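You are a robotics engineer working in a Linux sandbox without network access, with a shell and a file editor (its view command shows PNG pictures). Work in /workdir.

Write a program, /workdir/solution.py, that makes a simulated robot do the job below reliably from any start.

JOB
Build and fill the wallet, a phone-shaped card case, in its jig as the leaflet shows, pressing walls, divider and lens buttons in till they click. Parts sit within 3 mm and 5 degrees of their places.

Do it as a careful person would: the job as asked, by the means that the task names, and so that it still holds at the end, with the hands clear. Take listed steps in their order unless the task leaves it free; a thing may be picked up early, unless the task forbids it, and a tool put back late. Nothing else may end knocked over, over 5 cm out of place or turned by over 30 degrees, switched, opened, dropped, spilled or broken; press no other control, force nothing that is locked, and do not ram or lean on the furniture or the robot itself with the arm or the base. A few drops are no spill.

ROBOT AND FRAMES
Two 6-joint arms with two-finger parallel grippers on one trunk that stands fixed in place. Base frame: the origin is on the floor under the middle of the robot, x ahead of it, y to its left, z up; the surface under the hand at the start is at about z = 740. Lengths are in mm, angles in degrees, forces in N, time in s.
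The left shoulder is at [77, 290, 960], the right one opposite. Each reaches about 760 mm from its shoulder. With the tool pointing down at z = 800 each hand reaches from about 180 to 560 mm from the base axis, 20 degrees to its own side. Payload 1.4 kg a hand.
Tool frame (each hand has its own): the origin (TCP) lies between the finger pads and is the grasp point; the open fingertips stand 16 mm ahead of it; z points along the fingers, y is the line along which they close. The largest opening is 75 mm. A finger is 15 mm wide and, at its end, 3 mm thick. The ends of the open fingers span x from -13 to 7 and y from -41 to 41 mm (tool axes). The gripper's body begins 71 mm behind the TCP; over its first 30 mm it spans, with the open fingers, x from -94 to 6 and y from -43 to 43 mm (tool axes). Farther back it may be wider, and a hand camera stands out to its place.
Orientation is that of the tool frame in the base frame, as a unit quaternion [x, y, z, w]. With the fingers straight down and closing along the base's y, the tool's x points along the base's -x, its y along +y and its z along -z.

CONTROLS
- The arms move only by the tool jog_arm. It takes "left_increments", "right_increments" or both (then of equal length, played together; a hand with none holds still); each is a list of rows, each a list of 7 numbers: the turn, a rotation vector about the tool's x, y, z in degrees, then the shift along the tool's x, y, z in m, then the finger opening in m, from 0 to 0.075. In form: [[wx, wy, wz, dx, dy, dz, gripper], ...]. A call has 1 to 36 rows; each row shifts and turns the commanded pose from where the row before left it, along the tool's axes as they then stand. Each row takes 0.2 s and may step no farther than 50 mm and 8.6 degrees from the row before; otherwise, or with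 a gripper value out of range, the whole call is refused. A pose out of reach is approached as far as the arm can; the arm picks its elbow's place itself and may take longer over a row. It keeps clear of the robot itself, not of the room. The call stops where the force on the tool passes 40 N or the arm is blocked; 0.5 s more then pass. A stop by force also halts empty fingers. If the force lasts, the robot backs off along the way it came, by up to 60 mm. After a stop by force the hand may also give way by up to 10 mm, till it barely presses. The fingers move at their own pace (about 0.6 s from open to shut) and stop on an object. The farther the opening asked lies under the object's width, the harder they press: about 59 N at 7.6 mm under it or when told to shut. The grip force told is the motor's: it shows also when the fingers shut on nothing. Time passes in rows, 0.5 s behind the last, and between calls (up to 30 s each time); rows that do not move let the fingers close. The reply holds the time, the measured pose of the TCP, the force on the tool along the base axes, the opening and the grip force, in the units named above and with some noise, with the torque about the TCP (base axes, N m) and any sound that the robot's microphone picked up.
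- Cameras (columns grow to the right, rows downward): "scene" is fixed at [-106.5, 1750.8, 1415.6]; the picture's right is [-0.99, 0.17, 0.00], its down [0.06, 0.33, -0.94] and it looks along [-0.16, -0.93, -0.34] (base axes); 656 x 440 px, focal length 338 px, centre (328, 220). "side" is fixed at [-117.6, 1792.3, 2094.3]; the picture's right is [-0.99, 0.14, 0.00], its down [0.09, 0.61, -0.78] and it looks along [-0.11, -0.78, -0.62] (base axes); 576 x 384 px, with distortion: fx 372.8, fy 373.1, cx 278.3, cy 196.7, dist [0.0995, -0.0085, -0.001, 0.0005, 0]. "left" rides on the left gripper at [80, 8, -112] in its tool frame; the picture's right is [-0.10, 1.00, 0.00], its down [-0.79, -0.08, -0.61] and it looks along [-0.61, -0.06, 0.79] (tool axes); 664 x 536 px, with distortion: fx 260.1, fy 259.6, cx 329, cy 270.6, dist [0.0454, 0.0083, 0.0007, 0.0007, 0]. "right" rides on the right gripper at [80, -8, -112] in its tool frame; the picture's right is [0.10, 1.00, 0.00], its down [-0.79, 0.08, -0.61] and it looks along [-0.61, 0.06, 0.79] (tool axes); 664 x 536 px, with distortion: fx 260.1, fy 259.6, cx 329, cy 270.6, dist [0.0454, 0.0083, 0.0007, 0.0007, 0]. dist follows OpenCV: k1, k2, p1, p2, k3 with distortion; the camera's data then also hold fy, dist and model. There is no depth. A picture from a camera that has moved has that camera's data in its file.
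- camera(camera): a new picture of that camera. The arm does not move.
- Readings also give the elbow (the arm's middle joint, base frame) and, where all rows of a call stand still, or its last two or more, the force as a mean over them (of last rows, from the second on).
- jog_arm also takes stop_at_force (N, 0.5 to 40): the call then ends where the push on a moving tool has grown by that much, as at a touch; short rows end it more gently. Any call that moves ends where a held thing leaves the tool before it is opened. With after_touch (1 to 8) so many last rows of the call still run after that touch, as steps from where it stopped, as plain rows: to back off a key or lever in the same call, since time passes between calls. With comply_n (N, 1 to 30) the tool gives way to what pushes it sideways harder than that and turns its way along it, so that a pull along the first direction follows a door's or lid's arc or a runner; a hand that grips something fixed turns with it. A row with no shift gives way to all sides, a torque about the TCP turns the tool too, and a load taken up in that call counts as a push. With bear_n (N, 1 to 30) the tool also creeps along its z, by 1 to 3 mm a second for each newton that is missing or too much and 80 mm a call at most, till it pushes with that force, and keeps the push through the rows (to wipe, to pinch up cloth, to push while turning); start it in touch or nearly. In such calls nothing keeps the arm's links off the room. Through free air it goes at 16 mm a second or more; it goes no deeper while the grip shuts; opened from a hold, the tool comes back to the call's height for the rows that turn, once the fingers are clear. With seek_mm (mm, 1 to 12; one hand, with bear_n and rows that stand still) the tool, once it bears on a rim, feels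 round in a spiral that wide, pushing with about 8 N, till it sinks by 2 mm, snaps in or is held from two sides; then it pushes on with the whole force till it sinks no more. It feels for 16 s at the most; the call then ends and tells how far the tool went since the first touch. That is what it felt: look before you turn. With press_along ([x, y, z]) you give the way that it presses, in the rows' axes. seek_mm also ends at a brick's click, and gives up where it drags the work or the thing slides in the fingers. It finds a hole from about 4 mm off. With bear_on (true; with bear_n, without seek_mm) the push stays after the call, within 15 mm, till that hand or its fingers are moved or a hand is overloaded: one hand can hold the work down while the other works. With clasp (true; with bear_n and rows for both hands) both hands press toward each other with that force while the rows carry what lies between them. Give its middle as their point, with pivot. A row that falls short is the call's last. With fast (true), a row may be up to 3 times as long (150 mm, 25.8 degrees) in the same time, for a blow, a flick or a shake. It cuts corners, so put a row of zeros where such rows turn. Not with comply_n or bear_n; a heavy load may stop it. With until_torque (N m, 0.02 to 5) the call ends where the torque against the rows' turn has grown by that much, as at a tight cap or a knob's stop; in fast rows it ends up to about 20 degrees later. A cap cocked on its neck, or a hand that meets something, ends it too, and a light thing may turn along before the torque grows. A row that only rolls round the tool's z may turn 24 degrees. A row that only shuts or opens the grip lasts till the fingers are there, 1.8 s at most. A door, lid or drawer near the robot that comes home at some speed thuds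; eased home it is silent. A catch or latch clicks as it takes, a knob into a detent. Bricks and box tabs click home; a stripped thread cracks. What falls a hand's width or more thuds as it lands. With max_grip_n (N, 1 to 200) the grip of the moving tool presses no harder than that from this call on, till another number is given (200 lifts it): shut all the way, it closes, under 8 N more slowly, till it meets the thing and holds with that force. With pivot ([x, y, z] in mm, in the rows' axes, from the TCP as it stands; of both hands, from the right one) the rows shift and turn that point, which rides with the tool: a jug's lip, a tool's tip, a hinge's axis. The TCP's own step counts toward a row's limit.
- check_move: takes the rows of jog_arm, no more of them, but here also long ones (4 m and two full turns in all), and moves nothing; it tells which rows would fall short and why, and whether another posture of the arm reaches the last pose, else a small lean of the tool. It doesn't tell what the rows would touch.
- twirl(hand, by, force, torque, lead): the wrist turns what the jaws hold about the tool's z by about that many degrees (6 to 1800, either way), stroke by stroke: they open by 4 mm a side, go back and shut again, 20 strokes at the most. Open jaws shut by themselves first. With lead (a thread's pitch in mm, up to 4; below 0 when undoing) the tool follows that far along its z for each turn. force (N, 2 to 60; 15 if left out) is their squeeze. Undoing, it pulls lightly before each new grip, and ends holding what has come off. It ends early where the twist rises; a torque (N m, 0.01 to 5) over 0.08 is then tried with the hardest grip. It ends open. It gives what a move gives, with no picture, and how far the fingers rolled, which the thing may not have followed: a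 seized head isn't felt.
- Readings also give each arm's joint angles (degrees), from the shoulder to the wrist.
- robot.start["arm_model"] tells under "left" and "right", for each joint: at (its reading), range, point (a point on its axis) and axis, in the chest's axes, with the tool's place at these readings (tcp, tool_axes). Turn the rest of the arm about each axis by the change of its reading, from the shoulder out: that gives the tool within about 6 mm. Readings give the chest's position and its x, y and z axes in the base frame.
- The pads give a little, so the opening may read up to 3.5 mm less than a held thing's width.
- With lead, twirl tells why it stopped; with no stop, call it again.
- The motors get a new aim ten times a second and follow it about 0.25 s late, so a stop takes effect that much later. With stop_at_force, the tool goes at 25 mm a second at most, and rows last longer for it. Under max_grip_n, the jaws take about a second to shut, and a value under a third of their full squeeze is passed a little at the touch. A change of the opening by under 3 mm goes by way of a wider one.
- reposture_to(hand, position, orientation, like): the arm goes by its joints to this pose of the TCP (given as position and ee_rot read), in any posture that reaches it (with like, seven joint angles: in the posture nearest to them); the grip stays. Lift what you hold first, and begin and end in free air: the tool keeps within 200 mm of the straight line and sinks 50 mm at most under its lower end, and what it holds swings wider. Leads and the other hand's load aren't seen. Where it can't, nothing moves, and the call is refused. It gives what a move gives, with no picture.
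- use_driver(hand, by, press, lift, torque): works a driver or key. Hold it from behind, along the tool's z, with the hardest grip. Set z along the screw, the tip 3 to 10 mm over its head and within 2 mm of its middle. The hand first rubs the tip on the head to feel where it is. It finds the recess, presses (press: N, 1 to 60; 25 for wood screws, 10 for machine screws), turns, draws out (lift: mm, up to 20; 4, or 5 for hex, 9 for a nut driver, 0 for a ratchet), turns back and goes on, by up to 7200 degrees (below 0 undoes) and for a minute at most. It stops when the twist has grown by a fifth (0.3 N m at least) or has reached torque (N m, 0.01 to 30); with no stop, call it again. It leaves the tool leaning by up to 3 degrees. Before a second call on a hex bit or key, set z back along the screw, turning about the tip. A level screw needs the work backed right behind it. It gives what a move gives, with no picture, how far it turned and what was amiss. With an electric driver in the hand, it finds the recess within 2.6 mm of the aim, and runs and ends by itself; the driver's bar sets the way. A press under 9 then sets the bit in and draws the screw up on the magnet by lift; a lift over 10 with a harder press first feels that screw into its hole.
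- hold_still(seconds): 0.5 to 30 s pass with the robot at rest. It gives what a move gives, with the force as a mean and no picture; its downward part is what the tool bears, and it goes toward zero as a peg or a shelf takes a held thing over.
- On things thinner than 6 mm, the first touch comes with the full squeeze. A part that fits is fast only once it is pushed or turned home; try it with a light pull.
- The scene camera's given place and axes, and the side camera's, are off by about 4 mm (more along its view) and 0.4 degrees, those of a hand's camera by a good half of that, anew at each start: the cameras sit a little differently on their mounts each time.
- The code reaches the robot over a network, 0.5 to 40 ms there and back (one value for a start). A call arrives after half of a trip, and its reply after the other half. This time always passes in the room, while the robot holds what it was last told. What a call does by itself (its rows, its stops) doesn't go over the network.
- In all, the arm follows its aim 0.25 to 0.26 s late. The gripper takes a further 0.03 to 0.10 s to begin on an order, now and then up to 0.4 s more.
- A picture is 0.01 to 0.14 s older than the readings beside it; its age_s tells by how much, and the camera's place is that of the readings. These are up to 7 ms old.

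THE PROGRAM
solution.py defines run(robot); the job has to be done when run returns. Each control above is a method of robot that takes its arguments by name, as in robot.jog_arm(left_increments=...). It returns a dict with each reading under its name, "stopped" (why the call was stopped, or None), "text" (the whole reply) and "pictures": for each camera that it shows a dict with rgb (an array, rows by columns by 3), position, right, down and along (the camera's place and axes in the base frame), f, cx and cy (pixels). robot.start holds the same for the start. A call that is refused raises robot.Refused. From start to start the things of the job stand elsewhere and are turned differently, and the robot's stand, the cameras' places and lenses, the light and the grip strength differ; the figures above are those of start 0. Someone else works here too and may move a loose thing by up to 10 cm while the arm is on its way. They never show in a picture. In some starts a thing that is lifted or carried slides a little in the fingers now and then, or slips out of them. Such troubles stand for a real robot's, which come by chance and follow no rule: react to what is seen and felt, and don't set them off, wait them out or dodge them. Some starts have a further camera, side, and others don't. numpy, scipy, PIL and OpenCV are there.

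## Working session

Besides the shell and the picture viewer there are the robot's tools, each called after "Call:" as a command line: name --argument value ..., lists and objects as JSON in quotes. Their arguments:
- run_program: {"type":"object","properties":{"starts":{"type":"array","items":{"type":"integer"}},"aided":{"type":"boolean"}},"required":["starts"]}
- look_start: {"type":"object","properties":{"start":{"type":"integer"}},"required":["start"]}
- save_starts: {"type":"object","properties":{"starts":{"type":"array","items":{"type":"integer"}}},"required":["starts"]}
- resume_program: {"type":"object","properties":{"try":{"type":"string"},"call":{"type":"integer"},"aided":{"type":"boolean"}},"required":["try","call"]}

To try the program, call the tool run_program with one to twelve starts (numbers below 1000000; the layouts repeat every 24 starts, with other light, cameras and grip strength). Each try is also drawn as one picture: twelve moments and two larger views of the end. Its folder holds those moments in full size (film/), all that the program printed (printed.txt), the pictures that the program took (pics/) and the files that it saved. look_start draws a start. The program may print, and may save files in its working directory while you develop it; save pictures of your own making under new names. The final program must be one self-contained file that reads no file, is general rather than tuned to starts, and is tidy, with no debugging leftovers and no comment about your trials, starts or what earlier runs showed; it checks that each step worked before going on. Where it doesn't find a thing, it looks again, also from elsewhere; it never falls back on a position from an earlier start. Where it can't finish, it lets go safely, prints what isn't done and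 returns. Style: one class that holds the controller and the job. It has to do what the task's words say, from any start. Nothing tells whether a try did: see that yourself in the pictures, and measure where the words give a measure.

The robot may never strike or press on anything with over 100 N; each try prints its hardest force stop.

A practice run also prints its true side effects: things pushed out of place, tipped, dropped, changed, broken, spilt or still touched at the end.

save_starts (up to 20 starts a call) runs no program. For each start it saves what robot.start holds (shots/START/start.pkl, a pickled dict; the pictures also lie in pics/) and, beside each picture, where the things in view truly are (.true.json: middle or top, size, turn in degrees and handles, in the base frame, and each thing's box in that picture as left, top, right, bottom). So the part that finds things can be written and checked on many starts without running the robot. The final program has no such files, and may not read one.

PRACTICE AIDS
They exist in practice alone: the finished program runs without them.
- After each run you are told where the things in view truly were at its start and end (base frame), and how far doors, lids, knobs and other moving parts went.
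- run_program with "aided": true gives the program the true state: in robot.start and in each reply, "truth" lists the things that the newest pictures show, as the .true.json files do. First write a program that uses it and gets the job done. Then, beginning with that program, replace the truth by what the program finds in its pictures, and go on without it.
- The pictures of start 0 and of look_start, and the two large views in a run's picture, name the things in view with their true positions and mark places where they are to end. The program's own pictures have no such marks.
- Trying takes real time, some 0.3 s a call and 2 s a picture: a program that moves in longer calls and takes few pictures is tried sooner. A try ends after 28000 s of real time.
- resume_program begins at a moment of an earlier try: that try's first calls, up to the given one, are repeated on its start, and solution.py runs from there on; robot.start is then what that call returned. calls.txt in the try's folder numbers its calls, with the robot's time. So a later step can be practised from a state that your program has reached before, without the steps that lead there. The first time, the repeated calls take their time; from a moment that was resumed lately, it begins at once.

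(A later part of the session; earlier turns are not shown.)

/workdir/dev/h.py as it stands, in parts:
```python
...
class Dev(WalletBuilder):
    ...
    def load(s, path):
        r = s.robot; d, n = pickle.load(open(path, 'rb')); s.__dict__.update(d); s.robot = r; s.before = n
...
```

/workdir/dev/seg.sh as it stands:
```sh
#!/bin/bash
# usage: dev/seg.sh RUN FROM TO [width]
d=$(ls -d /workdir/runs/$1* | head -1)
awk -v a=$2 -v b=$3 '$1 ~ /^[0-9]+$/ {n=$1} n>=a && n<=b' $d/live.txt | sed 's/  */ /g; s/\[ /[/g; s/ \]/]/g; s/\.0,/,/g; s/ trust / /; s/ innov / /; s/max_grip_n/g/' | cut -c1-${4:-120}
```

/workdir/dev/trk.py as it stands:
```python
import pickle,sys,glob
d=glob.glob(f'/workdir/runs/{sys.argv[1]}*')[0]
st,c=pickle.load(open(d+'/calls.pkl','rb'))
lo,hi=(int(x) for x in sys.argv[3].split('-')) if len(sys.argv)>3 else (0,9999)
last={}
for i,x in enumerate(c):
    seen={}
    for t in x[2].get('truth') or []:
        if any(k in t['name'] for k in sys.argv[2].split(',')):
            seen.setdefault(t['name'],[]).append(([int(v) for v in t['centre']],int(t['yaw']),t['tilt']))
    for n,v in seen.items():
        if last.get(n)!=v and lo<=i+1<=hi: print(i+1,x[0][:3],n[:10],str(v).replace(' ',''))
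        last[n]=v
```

```bash
cd /workdir && dev/seg.sh 025_start7 122 130 130 | grep -v "look r"; python3 dev/trk.py 025_start7 "red sim,insert" 120-134;  dev/seg.sh 025_start3 271 282 130 | grep -v "look"; python3 dev/trk.py 025_start3 "long wall" 268-284;  dev/seg.sh 025_start3 757 763 130 | grep -v "look"; python3 dev/trk.py 025_start3 "wall,divider" 757-764
```

```text
122 jog r 9 tip [50.45 17.58 766.67] F [-0.9 -0.1 -0.5] gap 14.1 18.5 
 converge True 5 0.45
124 jog r 5 tip [51.84 15.33 759.95] F [-2.6 -0.6 1.] gap 14.1 18.3 
>> land 118 124 Fz 1.0 clicks 0
>> at [0.4 -0.41 -0.46 0.01 0.05 -0.01]
 refit insert 1 share 0.67 n 148 moved [0.12 0.06 -0. 0. 0. -0.04]
>> follow 125 insert [0.34 -0.81 -0.12]
126 jog r 2 tip [52.35 15.98 761.55] F [-1.3 -1.3 0.6] gap 14.1 17.9 
127 jog r 1 tip [52.67 17.12 760.41] F [-3.1 -1.1 0.7] gap 21.9 14.7 
128 jog r 7 tip [52.57 15.6 781.55] F [1.5 1. -0.9] gap 21.9 15.2 
129 jog r 10 tip [21.14 -5.84 788.78] F [-0.8 -1.2 0.3] gap 21.9 14.7 
121 jog red sim ca [([492,-98,763],-90,2)]
122 jog red sim ca [([493,-96,764],-90,2)]
124 jog red sim ca [([491,-97,758],-90,2)]
127 jog red sim ca [([490,-97,756],-90,0)]
128 jog sim pocket [([473,-99,775],-90,2)]
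128 jog red sim ca [([489,-98,777],-90,2)]
129 jog sim pocket [([454,-78,782],-60,5)]
129 jog red sim ca [([468,-68,784],-60,5)]
131 jog sim pocket [([505,-62,791],-150,11)]
131 jog red sim ca [([515,-76,793],-150,11)]
133 jog sim pocket [([508,-81,863],89,20)]
133 jog red sim ca [([491,-83,865],89,20)]
271 jog r 14 tip [294.6 -122.25 946.89] F [-1.8 1.3 -1.] gap 10.4 0.1 
>> measure 271 True True changed [0.15 0.08 -0.8 -0.01 -0.02 -0.04]
 refit back 1 share 0.92 n 114 moved [-0. 0.13 0. -0. 0. 0.05]
>> follow 272 back [0.08 0.06 -0.01]
273 jog l 9 tip [-1.06 -34.59 764.41] F [1.6 -1.9 -0.6] gap 3.4 50.0 heard: pop
274 jog l 9 tip [-1.3 -34.19 765.18] F [-0.1 0.2 -0.1] gap 3.4 49.7 
275 jog l 9 tip [-2.43 -35.05 763.65] F [-1.3 1.4 0.] gap 3.4 50.0 
276 jog l 9 tip [-2.27 -34.54 765.03] F [-0.4 0.9 -0.2] gap 3.4 50.4 
277 jog l 9 tip [-2.06 -33.9 766.8] F [-2.1 2.4 -0.7] gap 3.4 49.7 
278 jog l 9 tip [-1.05 -33.83 764.29] F [1.4 -2.6 -0.6] gap 3.4 49.9 
 converge True 7 0.59
280 jog l 5 tip [-2.39 -35.05 758.43] F [-2.8 1.5 2.6] gap 3.4 49.7 heard: snap
>> land 272 280 Fz 2.6 clicks 3
281 jog l 4 tip [-2.37 -35.39 757.54] F [-0.7 0. 9.4] gap 3.4 49.7 
282 jog l 2 tip [-2.27 -34.93 759.24] F [0.8 -1.6 1.3] gap 3.4 49.6 
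268 jog long wall  [([410,-46,756],-90,0),([341,-41,767],-90,1)]
273 jog long wall  [([410,-46,756],-90,0),([342,-46,761],-90,0)]
274 jog long wall  [([410,-46,756],-90,0),([342,-46,762],-90,1)]
275 jog long wall  [([410,-46,756],-90,0),([342,-45,760],-90,0)]
276 jog long wall  [([410,-46,756],-90,0),([342,-45,762],-90,1)]
277 jog long wall  [([410,-46,756],-90,0),([342,-45,764],-90,1)]
278 jog long wall  [([410,-46,756],-90,0),([342,-46,761],-90,1)]
280 jog long wall  [([410,-45,756],-90,0),([341,-45,756],-90,0)]
757 jog r 9 tip [55.84 -0.39 773.38] F [-0.3 -0.5 -0.1] gap 25.0 46.5 
758 jog r 9 tip [54.58 2.22 775.78] F [-0.6 -0.3 -0.3] gap 25.0 46.0 
 converge True 3 0.91
760 jog r 5 tip [55.78 0.34 769.83] F [-0.4 0. 0.7] gap 25.0 46.0 heard: pop, snap
>> land 756 760 Fz 0.7 clicks 6
761 jog r 2 tip [55.25 0.43 770.29] F [-0.5 0.4 0.2] gap 25.0 46.0 
762 jog r 1 tip [55.19 0.87 770.1] F [1.2 0.9 0.] gap 35.0 0.2 
763 jog r 7 tip [55.4 1.33 795.05] F [-0.4 0.4 -1.7] gap 35.0 0.1 
757 jog blue walle [([373,-46,768],-90,0)]
758 jog blue walle [([376,-44,771],-90,1)]
760 jog blue walle [([375,-45,765],-90,0)]
760 jog divider st [([375,-77,755],-90,0)]
```

```bash
cd /workdir && python3 - <<'E'
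import pickle,glob
for d in sorted(glob.glob('runs/02[145]_*')):
  st,c=pickle.load(open(d+'/calls.pkl','rb')); out=[]
  g={'left':75,'right':75}; f={'left':0,'right':0}; pn=None
  for i,(n,kw,r,_) in enumerate(c):
    if n=='jog_arm':
      a='left' if 'left_increments' in kw else 'right'; ask=kw[a+'_increments'][-1][-1]*1000
      if len(kw[a+'_increments'])==1 and 0<ask-g[a]<11 and pn=='jog_arm': out.append('%.1f+%.1f(%dN):%.1fs'%(g[a],ask-g[a],f[a],r['clock']-t))
      g[a]=r[a+'_finger_gap']; t=r['clock']; f[a]=r[a+'_finger_force']
    pn=n
  print(d[5:],*out)
E
```

```text
021_start3 35.4+9.7(28N):0.9s 2.7+10.7(49N):1.0s
021_start7 35.4+9.7(27N):0.9s 21.9+6.1(18N):1.5s 21.9+6.1(18N):0.9s 21.9+6.1(18N):1.0s
024_start3 35.2+9.9(26N):1.3s 14.0+3.1(17N):1.3s 22.0+6.0(18N):1.4s 21.8+6.2(17N):1.3s
024_start7 34.8+10.3(25N):0.9s 24.3+3.1(15N):0.7s 24.3+3.1(17N):1.2s 14.1+3.1(14N):1.6s 9.0+3.1(25N):1.2s 2.7+10.7(51N):1.0s 3.3+10.1(51N):1.2s 3.3+10.1(50N):0.9s 15.3+10.2(50N):0.9s 3.3+10.1(51N):0.9s 3.3+10.1(51N):1.0s 67.5+3.1(0N):1.7s
025_start3 35.5+9.6(27N):1.2s 14.2+3.5(14N):0.7s 14.0+3.5(17N):1.4s 9.0+3.5(26N):1.3s 2.9+10.5(50N):1.0s 3.4+10.0(49N):1.2s 3.4+10.0(49N):0.9s 15.3+10.2(47N):0.9s 15.3+10.2(50N):0.9s 3.2+10.2(50N):1.0s 25.0+10.0(46N):0.9s 15.5+10.4(29N):0.9s 15.3+10.6(31N):0.9s
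025_start7 35.1+10.0(28N):0.9s 14.1+3.5(17N):1.1s
```

```bash
cd /workdir && wc -l src/*.py dev/*.py && ls
```

```text
   187 src/a_geom.py
   110 src/b_parts.py
   191 src/c_vision.py
   159 src/c_wsearch.py
   131 src/d_arm.py
   120 src/d_grasp.py
   335 src/e_ctrl.py
   105 src/f_find.py
   167 src/f_plan.py
   339 src/g_job.py
    10 dev/aims.py
    69 dev/ba.py
    47 dev/base.py
    15 dev/det.py
    17 dev/det2.py
    13 dev/detshow.py
    19 dev/e1.py
    21 dev/e10.py
    49 dev/e11.py
    18 dev/e12.py
    33 dev/e13.py
    23 dev/e14.py
    19 dev/e15.py
    25 dev/e16.py
    21 dev/e2.py
    33 dev/e3.py
    15 dev/e4.py
    16 dev/e5.py
    29 dev/e6.py
    20 dev/e7.py
    40 dev/e8.py
    13 dev/e9.py
    18 dev/ed.py
    35 dev/fitparts.py
    48 dev/fitparts2.py
    10 dev/fits.py
     5 dev/full.py
    32 dev/geo0.py
    15 dev/geo1.py
   115 dev/h.py
    13 dev/jt.py
    34 dev/kin.py
    53 dev/lib.py
    13 dev/mont.py
    17 dev/planall.py
     5 dev/sheet.py
    13 dev/trk.py
    14 dev/truthy.py
   190 dev/vis.py
  3039 total
__pycache__
cases
dev
k0.pkl
k_insert.pkl
pics
runs
shots
solution.py
src
start0
```

```bash
cd /workdir && cat src/g_job.py
```

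```text
    # ------------------------------------------------------------ touching down

    def descent(self, arm, hold):
        """How a frame on the tool moves for each mm that the shoulder alone lifts it, and the joint angles for that mm."""
        d = self.jacobian(arm, hold[:3, 3])[:, 1]
        return d / d[2], np.eye(6)[1] / d[2]

    def height(self, arm, hold, goal):
        return (self.tool(arm) @ hold)[2, 3] - goal[2, 3]

    def landing(self, arm, hold, goal):
        """How far a frame on the tool would be off a goal (in its axes) if the shoulder alone lowered it to that height."""
        pose = nudge(self.tool(arm) @ hold, -self.height(arm, hold, goal) * self.descent(arm, hold)[0])
        return offset(inv(goal) @ pose, np.eye(4))

    def land(self, arm, hold, goal, within, newtons):
        """Lines a frame on the tool up over a goal, lowers it there and presses. With only the shoulder moving, the
        other joints stay stuck and the tool keeps its course. Gives the aim that lifts it again."""
        within, point = np.r_[within[:2], 1, 1.5, 1.5, within[2]], hold[:3, 3]
        self.converge(arm, lambda: np.abs(self.landing(arm, hold, goal) / within).max() + 9 * (self.height(arm, hold, goal) > 8),
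                      lambda: nudge(goal, 4 * self.descent(arm, hold)[0]) @ inv(hold), point, 20)
        above, height, lift = arm.aim, self.height(arm, hold, goal), self.descent(arm, hold)[1]
        start = above - np.sign(lift) * FRICTION
        low, press = start - height * lift, self.push(arm, newtons, point)
        self.jog(arm, [start, start - height / 2 * lift, low, low + press / 2, low + press])
        heights = [np.inf, np.inf, self.height(arm, hold, goal)]
        while (.6 if newtons else 1.5) < heights[-1] < heights[-3] - .4 and arm.aim_known:
            self.jog(arm, [arm.aim - 1.4 * lift] * 2)
            heights.append(self.height(arm, hold, goal))
        return above + np.sign(lift) * (FRICTION + .3)

    def unload(self, arm):
        self.jog(arm, [arm.q + arm.lag] * 2)

    def rise(self, arm, mm=25):
        self.glide(arm, shift(z=mm) @ self.tool(arm), 5)

    # ------------------------------------------------------------ taking and putting

    def holding(self, arm, width):
        return width - 4 < arm.gap < width + 4 and arm.gap > 1.2

    def ease_shut(self, arm, opening, enough):
        for _ in range(4):
            if arm.gap > enough:
                self.set_opening(arm, opening, max_grip_n=6)

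    def close_on(self, arm, part, grasp):
        """Shuts the fingers on a part, slowly. They centre and square it; the rest of its pose stays as it was."""
        part.landmark = part.on_stand = part.examined = False
        self.overview = []
        self.ease_shut(arm, grasp.width - 3, grasp.width + .5)
        if arm.gap < grasp.width - 2:
            return False
        d = offset(inv(self.tool(arm)) @ part.pose @ grasp.grip, grasp.hold @ grasp.grip)
        self.set_opening(arm, 0, max_grip_n=HANDLING[part.kind].grip)
        if not self.holding(arm, grasp.width):
            return False
        arm.held, arm.grasp = part, grasp
        arm.hold = nudge(grasp.hold @ grasp.grip, d * (1, 0, 1, 0, 1, 0)) @ inv(grasp.grip)
        return True

    def respin(self, part, grasp, pose):
        """Of a part's equal poses, takes the one that this grasp at this tool pose means."""
        part.pose = min((part.pose @ spin for spin in spins(part)), key=lambda T: norm(offset(T, pose @ grasp.hold)[3:]))

    def take(self, part, way):
        """Picks a part up. False where it isn't where it was seen or the fingers miss it."""
        arm, grasp, flat = way.arm, way.grasp, HANDLING[part.kind].flat
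        self.respin(part, grasp, way.take.pose)
        relative, arm.opening = inv(part.pose) @ way.take.pose, way.take.opening
        self.rest(self.other(arm))
        if not self.travel(arm, shift(z=18) @ way.take.pose):
            return False
        part.landmark = False
        if not self.confirm(part, self.look(arm)):
            return False
        part.landmark, pose, across = True, part.pose @ relative, (way.take.opening - grasp.width) / 5
        self.glide(arm, shift(z=4) @ pose, 5)
        self.look(arm)
        if flat and grasp.grip[2, 3] >= 0:
            tips = grasp.hold @ grasp.grip
            self.land(arm, tips, shift(z=-.3) @ pose @ tips, (1.5, across, 2), 2)
        else:
            self.settle(arm, pose, np.r_[np.abs(pose[:2, :2]) @ (1.5, across), .6, 2, 2, 2])
        miss = offset(self.tool(arm) @ TIP, pose @ TIP)
        if norm(miss[:3]) < 4.5 and miss[2] < 1.1 and norm(miss[3:]) < 6 and self.close_on(arm, part, grasp):
            self.rise(arm, 22)
            return self.measure(arm)
        part.landmark = part.examined = False
        if flat and arm.gap < grasp.width - 2:
            self.rise(arm)
        else:
            self.let_go(arm, way.take.opening)
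        return False

    def let_go(self, arm, opening):
        """Opens the fingers, a little at least, and rises."""
        arm.held = None
        self.set_opening(arm, max(opening, arm.gap + 3.5))
        self.rise(arm)

    def still_held(self, arm):
        if not self.holding(arm, arm.grasp.width):
            part, arm.held = arm.held, None
            self.lose(part)
            self.set_opening(arm, 20)
        return arm.held is not None

    def measure(self, arm, watched=False):
        """Finds how the part lies in the fingers, if watched with the other hand's camera too. False if it is gone."""
        part, views = arm.held, []
        if not self.still_held(arm):
            return False
        if watched:
            sights = [unit(self.tool(arm)[:3, 1] * side + (0, 0, .9)) for side in (-1, 1)]
            views = [self.inspect(middle(part), 190, [self.other(arm)], sights)]
        views = [view for view in views if view and view.trust > .4] + [self.look(arm)]
        axes, depth = frame(R=self.tool(arm)[:3, :3]), len(views) > 1
        belief = stiffness(axes, (1.5, .4, 1.5 if depth else .15), (.7, 3 if depth else .4, .7))
        fit = self.refit(part, views, belief, (4, 3, 2, 1.5, 1.2, 1.2))
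        if fit.share < .5:
            fit = max([fit] + self.slipped(arm, views), key=lambda f: f.share - .1 * (f is not fit))
        if fit.share > .4:
            part.pose, arm.hold = fit.pose, inv(self.tool(arm)) @ fit.pose
        self.rest(self.other(arm))
        return self.still_held(arm)

    def slipped(self, arm, views):
        """Fits of the held part from poses to which it may have slid or swung between the pads."""
        part, tool = arm.held, self.tool(arm)
        belief = stiffness(frame(R=tool[:3, :3]), (4, .6, 3), (1.5, 6, 1.5))
        seeds = [tool @ TIP @ shift(x, 0, z) @ turn(y=swing) @ inv(TIP) @ arm.hold
                 for x, z, swing in itertools.product((-6, 0, 6), (0, 4), (-20, -8, 0, 8, 20))]
        return [fit_shape(part.shape, seed, views, self.things(part), (6, 4, 3, 2, 1.5, 1.2, 1.2), belief) for seed in seeds]

    def hand_over(self, way):
        """Passes the held part to the other hand. Gives the arm that holds it in the end, if any."""
        giver, taker, grasp = way.arm, self.other(way.arm), way.second
        part, taker.opening = giver.held, grasp.width + 14
        self.travel(giver, way.meeting @ inv(giver.hold))
        if not self.measure(giver):
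            return None
        self.travel(taker, part.pose @ inv(grasp.hold) @ shift(z=-70))
        for back in (30, 0):
            views = [self.look(giver), self.look(taker)]
            fit = self.refit(part, views, stiffness(frame(R=self.tool(giver)[:3, :3]), (2, .7, 2), (1, 3, 1)))
            if fit.share < .4 or not self.still_held(giver):
                self.rest(taker)
                return giver if giver.held else None
            part.pose, giver.hold = fit.pose, inv(self.tool(giver)) @ fit.pose
            self.glide(taker, part.pose @ inv(grasp.hold) @ shift(z=-back), 6)
        self.look(taker)
        self.settle(taker, part.pose @ inv(grasp.hold), np.array((1.2, 1.2, 1.2, 2, 2, 2)))
        giver.held = None
        if not self.close_on(taker, part, grasp):
            giver.held, taker.opening = part, grasp.width + 14
            giver, taker = taker, giver
        self.set_opening(giver, giver.gap + 14)
        self.glide(giver, self.tool(giver) @ shift(z=-60))
        self.rest(giver)
        return taker

    def fingers_below(self, arm):
        """How far the fingers reach below the held part's underside."""
        return max(0, -apply(inv(arm.hold), hand_points(arm.gap))[:, 2].min())

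    def put(self, arm, put):
        """Puts the held part in its seat. False where it doesn't go in; it is then still held, unless it was lost."""
        part, handling, clicks = arm.held, HANDLING[arm.held.kind], self.clicks
        spin = inv(seat_of(part)) @ put.goal
        self.travel(arm, shift(z=handling.lead + 12) @ put.goal @ inv(arm.hold))
        for attempt, aside in enumerate(SEARCH):
            if not (self.measure(arm, True) if attempt % 4 == 0 else self.still_held(arm)):
                return False
            if attempt == 0:
                self.follow(part.host, [self.look(arm)])
            aside = aside if handling.clicks or part.kind == 'insert' else (0, 0)
            lead = handling.lead + (self.fingers_below(arm) if handling.flat else 0)
            above = self.land(arm, arm.hold, seat_of(part) @ spin @ shift(*aside, lead), handling.aim, handling.push)
            if self.clicks == clicks:
                self.follow(part.host, [self.look(arm)])
            miss = misplaced(part, seat_of(part))
            if handling.clicks:
                if self.clicks > clicks or (np.abs(miss[:2]).max() < 1.2 and miss[2] < lead - .4):
                    self.jog(arm, [arm.aim + self.push(arm, newtons, arm.hold[:3, 3]) for newtons in (2, 4, 6, 6)])
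                good = self.clicks > clicks
            elif part.kind == 'insert':
                good = np.abs(miss[:2]).max() < 2 and miss[2] < lead - 1
            else:
                good = (np.abs(miss[[0, 1, 5]]) < (.7 + attempt / 10) * handling.aim).all()
            if good and self.still_held(arm):
                if handling.push:
                    self.unload(arm)
                self.let_go(arm, 0 if handling.flat else put.opening)
                part.pose = seat_of(part) @ spin
                return True
            self.jog(arm, [above] * 2)
        self.rise(arm, 15)
        return False

    def set_down(self, arm, put):
        """Sets the held part down on a free spot."""
        part = arm.held
        self.travel(arm, shift(z=14) @ put.goal @ inv(arm.hold))
        if self.measure(arm):
            self.land(arm, arm.hold, shift(z=self.fingers_below(arm)) @ put.goal, (3, 3, 5), 1)
            self.unload(arm)
            self.let_go(arm, put.opening)
            part.pose = put.goal

    def lay_aside(self, arm):
        """Sets the held part down wherever that is easiest."""
        part, grasp = arm.held, Record(hold=arm.hold, width=arm.grasp.width)
        put = self.best_putting(part, grasp, self.puttings(part, arm, grasp, self.spots(part)))
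        if put.cost < np.inf:
            self.set_down(arm, put)
        else:
            self.let_go(arm, arm.gap + 10)

    def touch(self, part, grips, opening, within, newtons):
        """Sets the fingertips down in the handiest of these grips. Gives the arm, and the grip in its tool's frame."""
        options = []
        for arm, grip, tilt in itertools.product(self.arms, grips, (0, -7.5, 7.5, 15, 22.5, 30)):
            pose = grip @ leaning(tilt)
            cramped = self.room(apply(shift(z=1) @ pose, hand_points(opening)), self.things(part)) < 0
            options.append((awkward(pose) + self.strain(arm, pose) + (tilt / 15) ** 2 + 20 * cramped, arm, grip, pose))
        _, arm, grip, pose = min(options, key=lambda option: option[0])
        arm.opening, tips = opening, inv(pose) @ grip
        self.rest(self.other(arm))
        self.travel(arm, shift(z=12) @ pose)
        self.look(arm)
        self.land(arm, tips, grip, within, newtons)
        return arm, tips

    def rub(self, part, stroke):
        """Presses lightly on a part with shut fingertips and draws it by a stroke (x, y)."""
        top = apply(part.pose, (0, 0, 4 if part.kind == 'cover' else part.shape.hi[2]))
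        arm, tips = self.touch(part, [shift(*top) @ turn(z=angle) for angle in range(0, 360, 45)], 0., (2, 2, 5), 1.5)
        J = self.jacobian(arm, tips[:3, 3])
        move = np.linalg.solve(J, np.r_[stroke, 0, 0, 0, 0])
        move += np.degrees(unit(stroke) @ J[:2]) * 1.2 / 1000 / SPRING + np.tanh(move / .05) * FRICTION / 2
        self.jog(arm, [arm.aim + share * move for share in (.4, .6, .8, 1, 1)])
        self.unload(arm)
        self.rise(arm)

    def tuck(self, part, miss, axis):
        """Closes the fingers across a pocket along one of its axes, which pushes a sim off the rim."""
        width, centre = 2 * part.shape.hi[axis], seat_of(part) @ shift(*miss[:2] / 2, POCKET)
        grips = [centre @ turn(z=90 * (axis - 1) + flip) for flip in (0, 180)]
        arm, _ = self.touch(part, grips, width + abs(miss[axis]) + 2.6, (1.5, .7, 1.5), 1)
        self.ease_shut(arm, width - 2.5, width - 2)
        if arm.gap > width - 2:
            self.set_opening(arm, arm.gap + 3.5)
        self.rise(arm)

    # ------------------------------------------------------------ the job

    def sight(self, part):
        """How far a part that was let go is off its seat; None where it isn't near."""
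        part.landmark, views = False, self.close_ups(middle(part), 160)
        self.follow(part.host, views)
        free = ((2, 2, .3), (1, 1, 3)) if part.kind in ('sim', 'pin') else ((2, 2, 1), 3)
        seeds = [seat_of(part) @ shift(x, y) for x, y in ((0, 0), (3, 3), (-3, 3), (3, -3), (-3, -3))]
        fit = max((fit_shape(part.shape, seed, views, self.things(part), REACHES, stiffness(seed, *free)) for seed in seeds),
                  key=lambda f: f.share * f.count ** .25)
        if fit.share < .45:
            self.lose(part)
            return None
        part.pose = fit.pose
        return misplaced(part, seat_of(part))

    def seated(self, part, patience):
        """Checks by sight that a loose-fitting part sits in its seat, and moves it there if it is close. A sim or
        the pin may lie with an edge on its pocket's rim, which shows only by its being off the middle."""
        (mm, degrees), tucked = HANDLING[part.kind].fit, np.zeros(2)
        for attempt in range(6):
            miss = self.sight(part)
            if miss is None or norm(miss[:3]) > (4.5 if part.kind == 'sim' else 9):
                return False
            sits = norm(miss[:3]) < mm and norm(miss[3:]) < degrees
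            excess = np.abs(miss[:2]) + (0, .1 * abs(miss[5])) - (.75, .5) - np.minimum(.3 * tucked + .1 * patience, .55)
            if sits and (excess.max() < 0 or part.kind not in ('sim', 'pin')):
                part.pose = seat_of(part) @ shift(*miss[:2]) @ turn(z=miss[5])
                return True
            if attempt == 5 or part.kind in ('pin', 'insert'):
                break
            if part.kind == 'sim':
                tucked[excess.argmax()] += 1
                self.tuck(part, miss, excess.argmax())
            else:
                self.rub(part, -seat_of(part)[:2, :2] @ miss[:2])
        return False

    def park(self, part):
        if self.examine(part):
            way = self.plan_parking(part)
            if way.cost < np.inf and self.take(part, way):
                self.set_down(way.arm, way.put)

    def install(self, part):
        for attempt in range(10):
            if not self.examine(part):
                return False
            way = self.plan_to_seat(part)
            if way.cost == np.inf:
                self.park(part)
            elif way.take.blockers + way.put.blockers:
                self.park((way.take.blockers + way.put.blockers)[0])
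            elif self.take(part, way):
                arm = self.hand_over(way) if way.second else way.arm
                if arm and (arm is not way.arm) == bool(way.second) and self.put(arm, way.put):
                    part.done = part.landmark = HANDLING[part.kind].clicks or self.seated(part, attempt)
                    if part.done:
                        return True
                elif arm and arm.held:
                    self.lay_aside(arm)
        return False

    def prepare(self):
        if not all(self.find_board(arm) for arm in self.arms):
            return False
        for arm in self.arms:
            self.calibrate(arm)
        self.take_stock()
        return True

    def work(self):
        if not self.prepare():
            print('Not done: the parts board was not found.')
            return
        for part in self.parts:
            if not self.install(part):
                break
        for arm in self.arms:
            self.rest(arm)
        missing = [part.name for part in self.parts if not part.done]
        print('Not done: ' + ', '.join(missing) if missing else 'The wallet is built and filled.')
```

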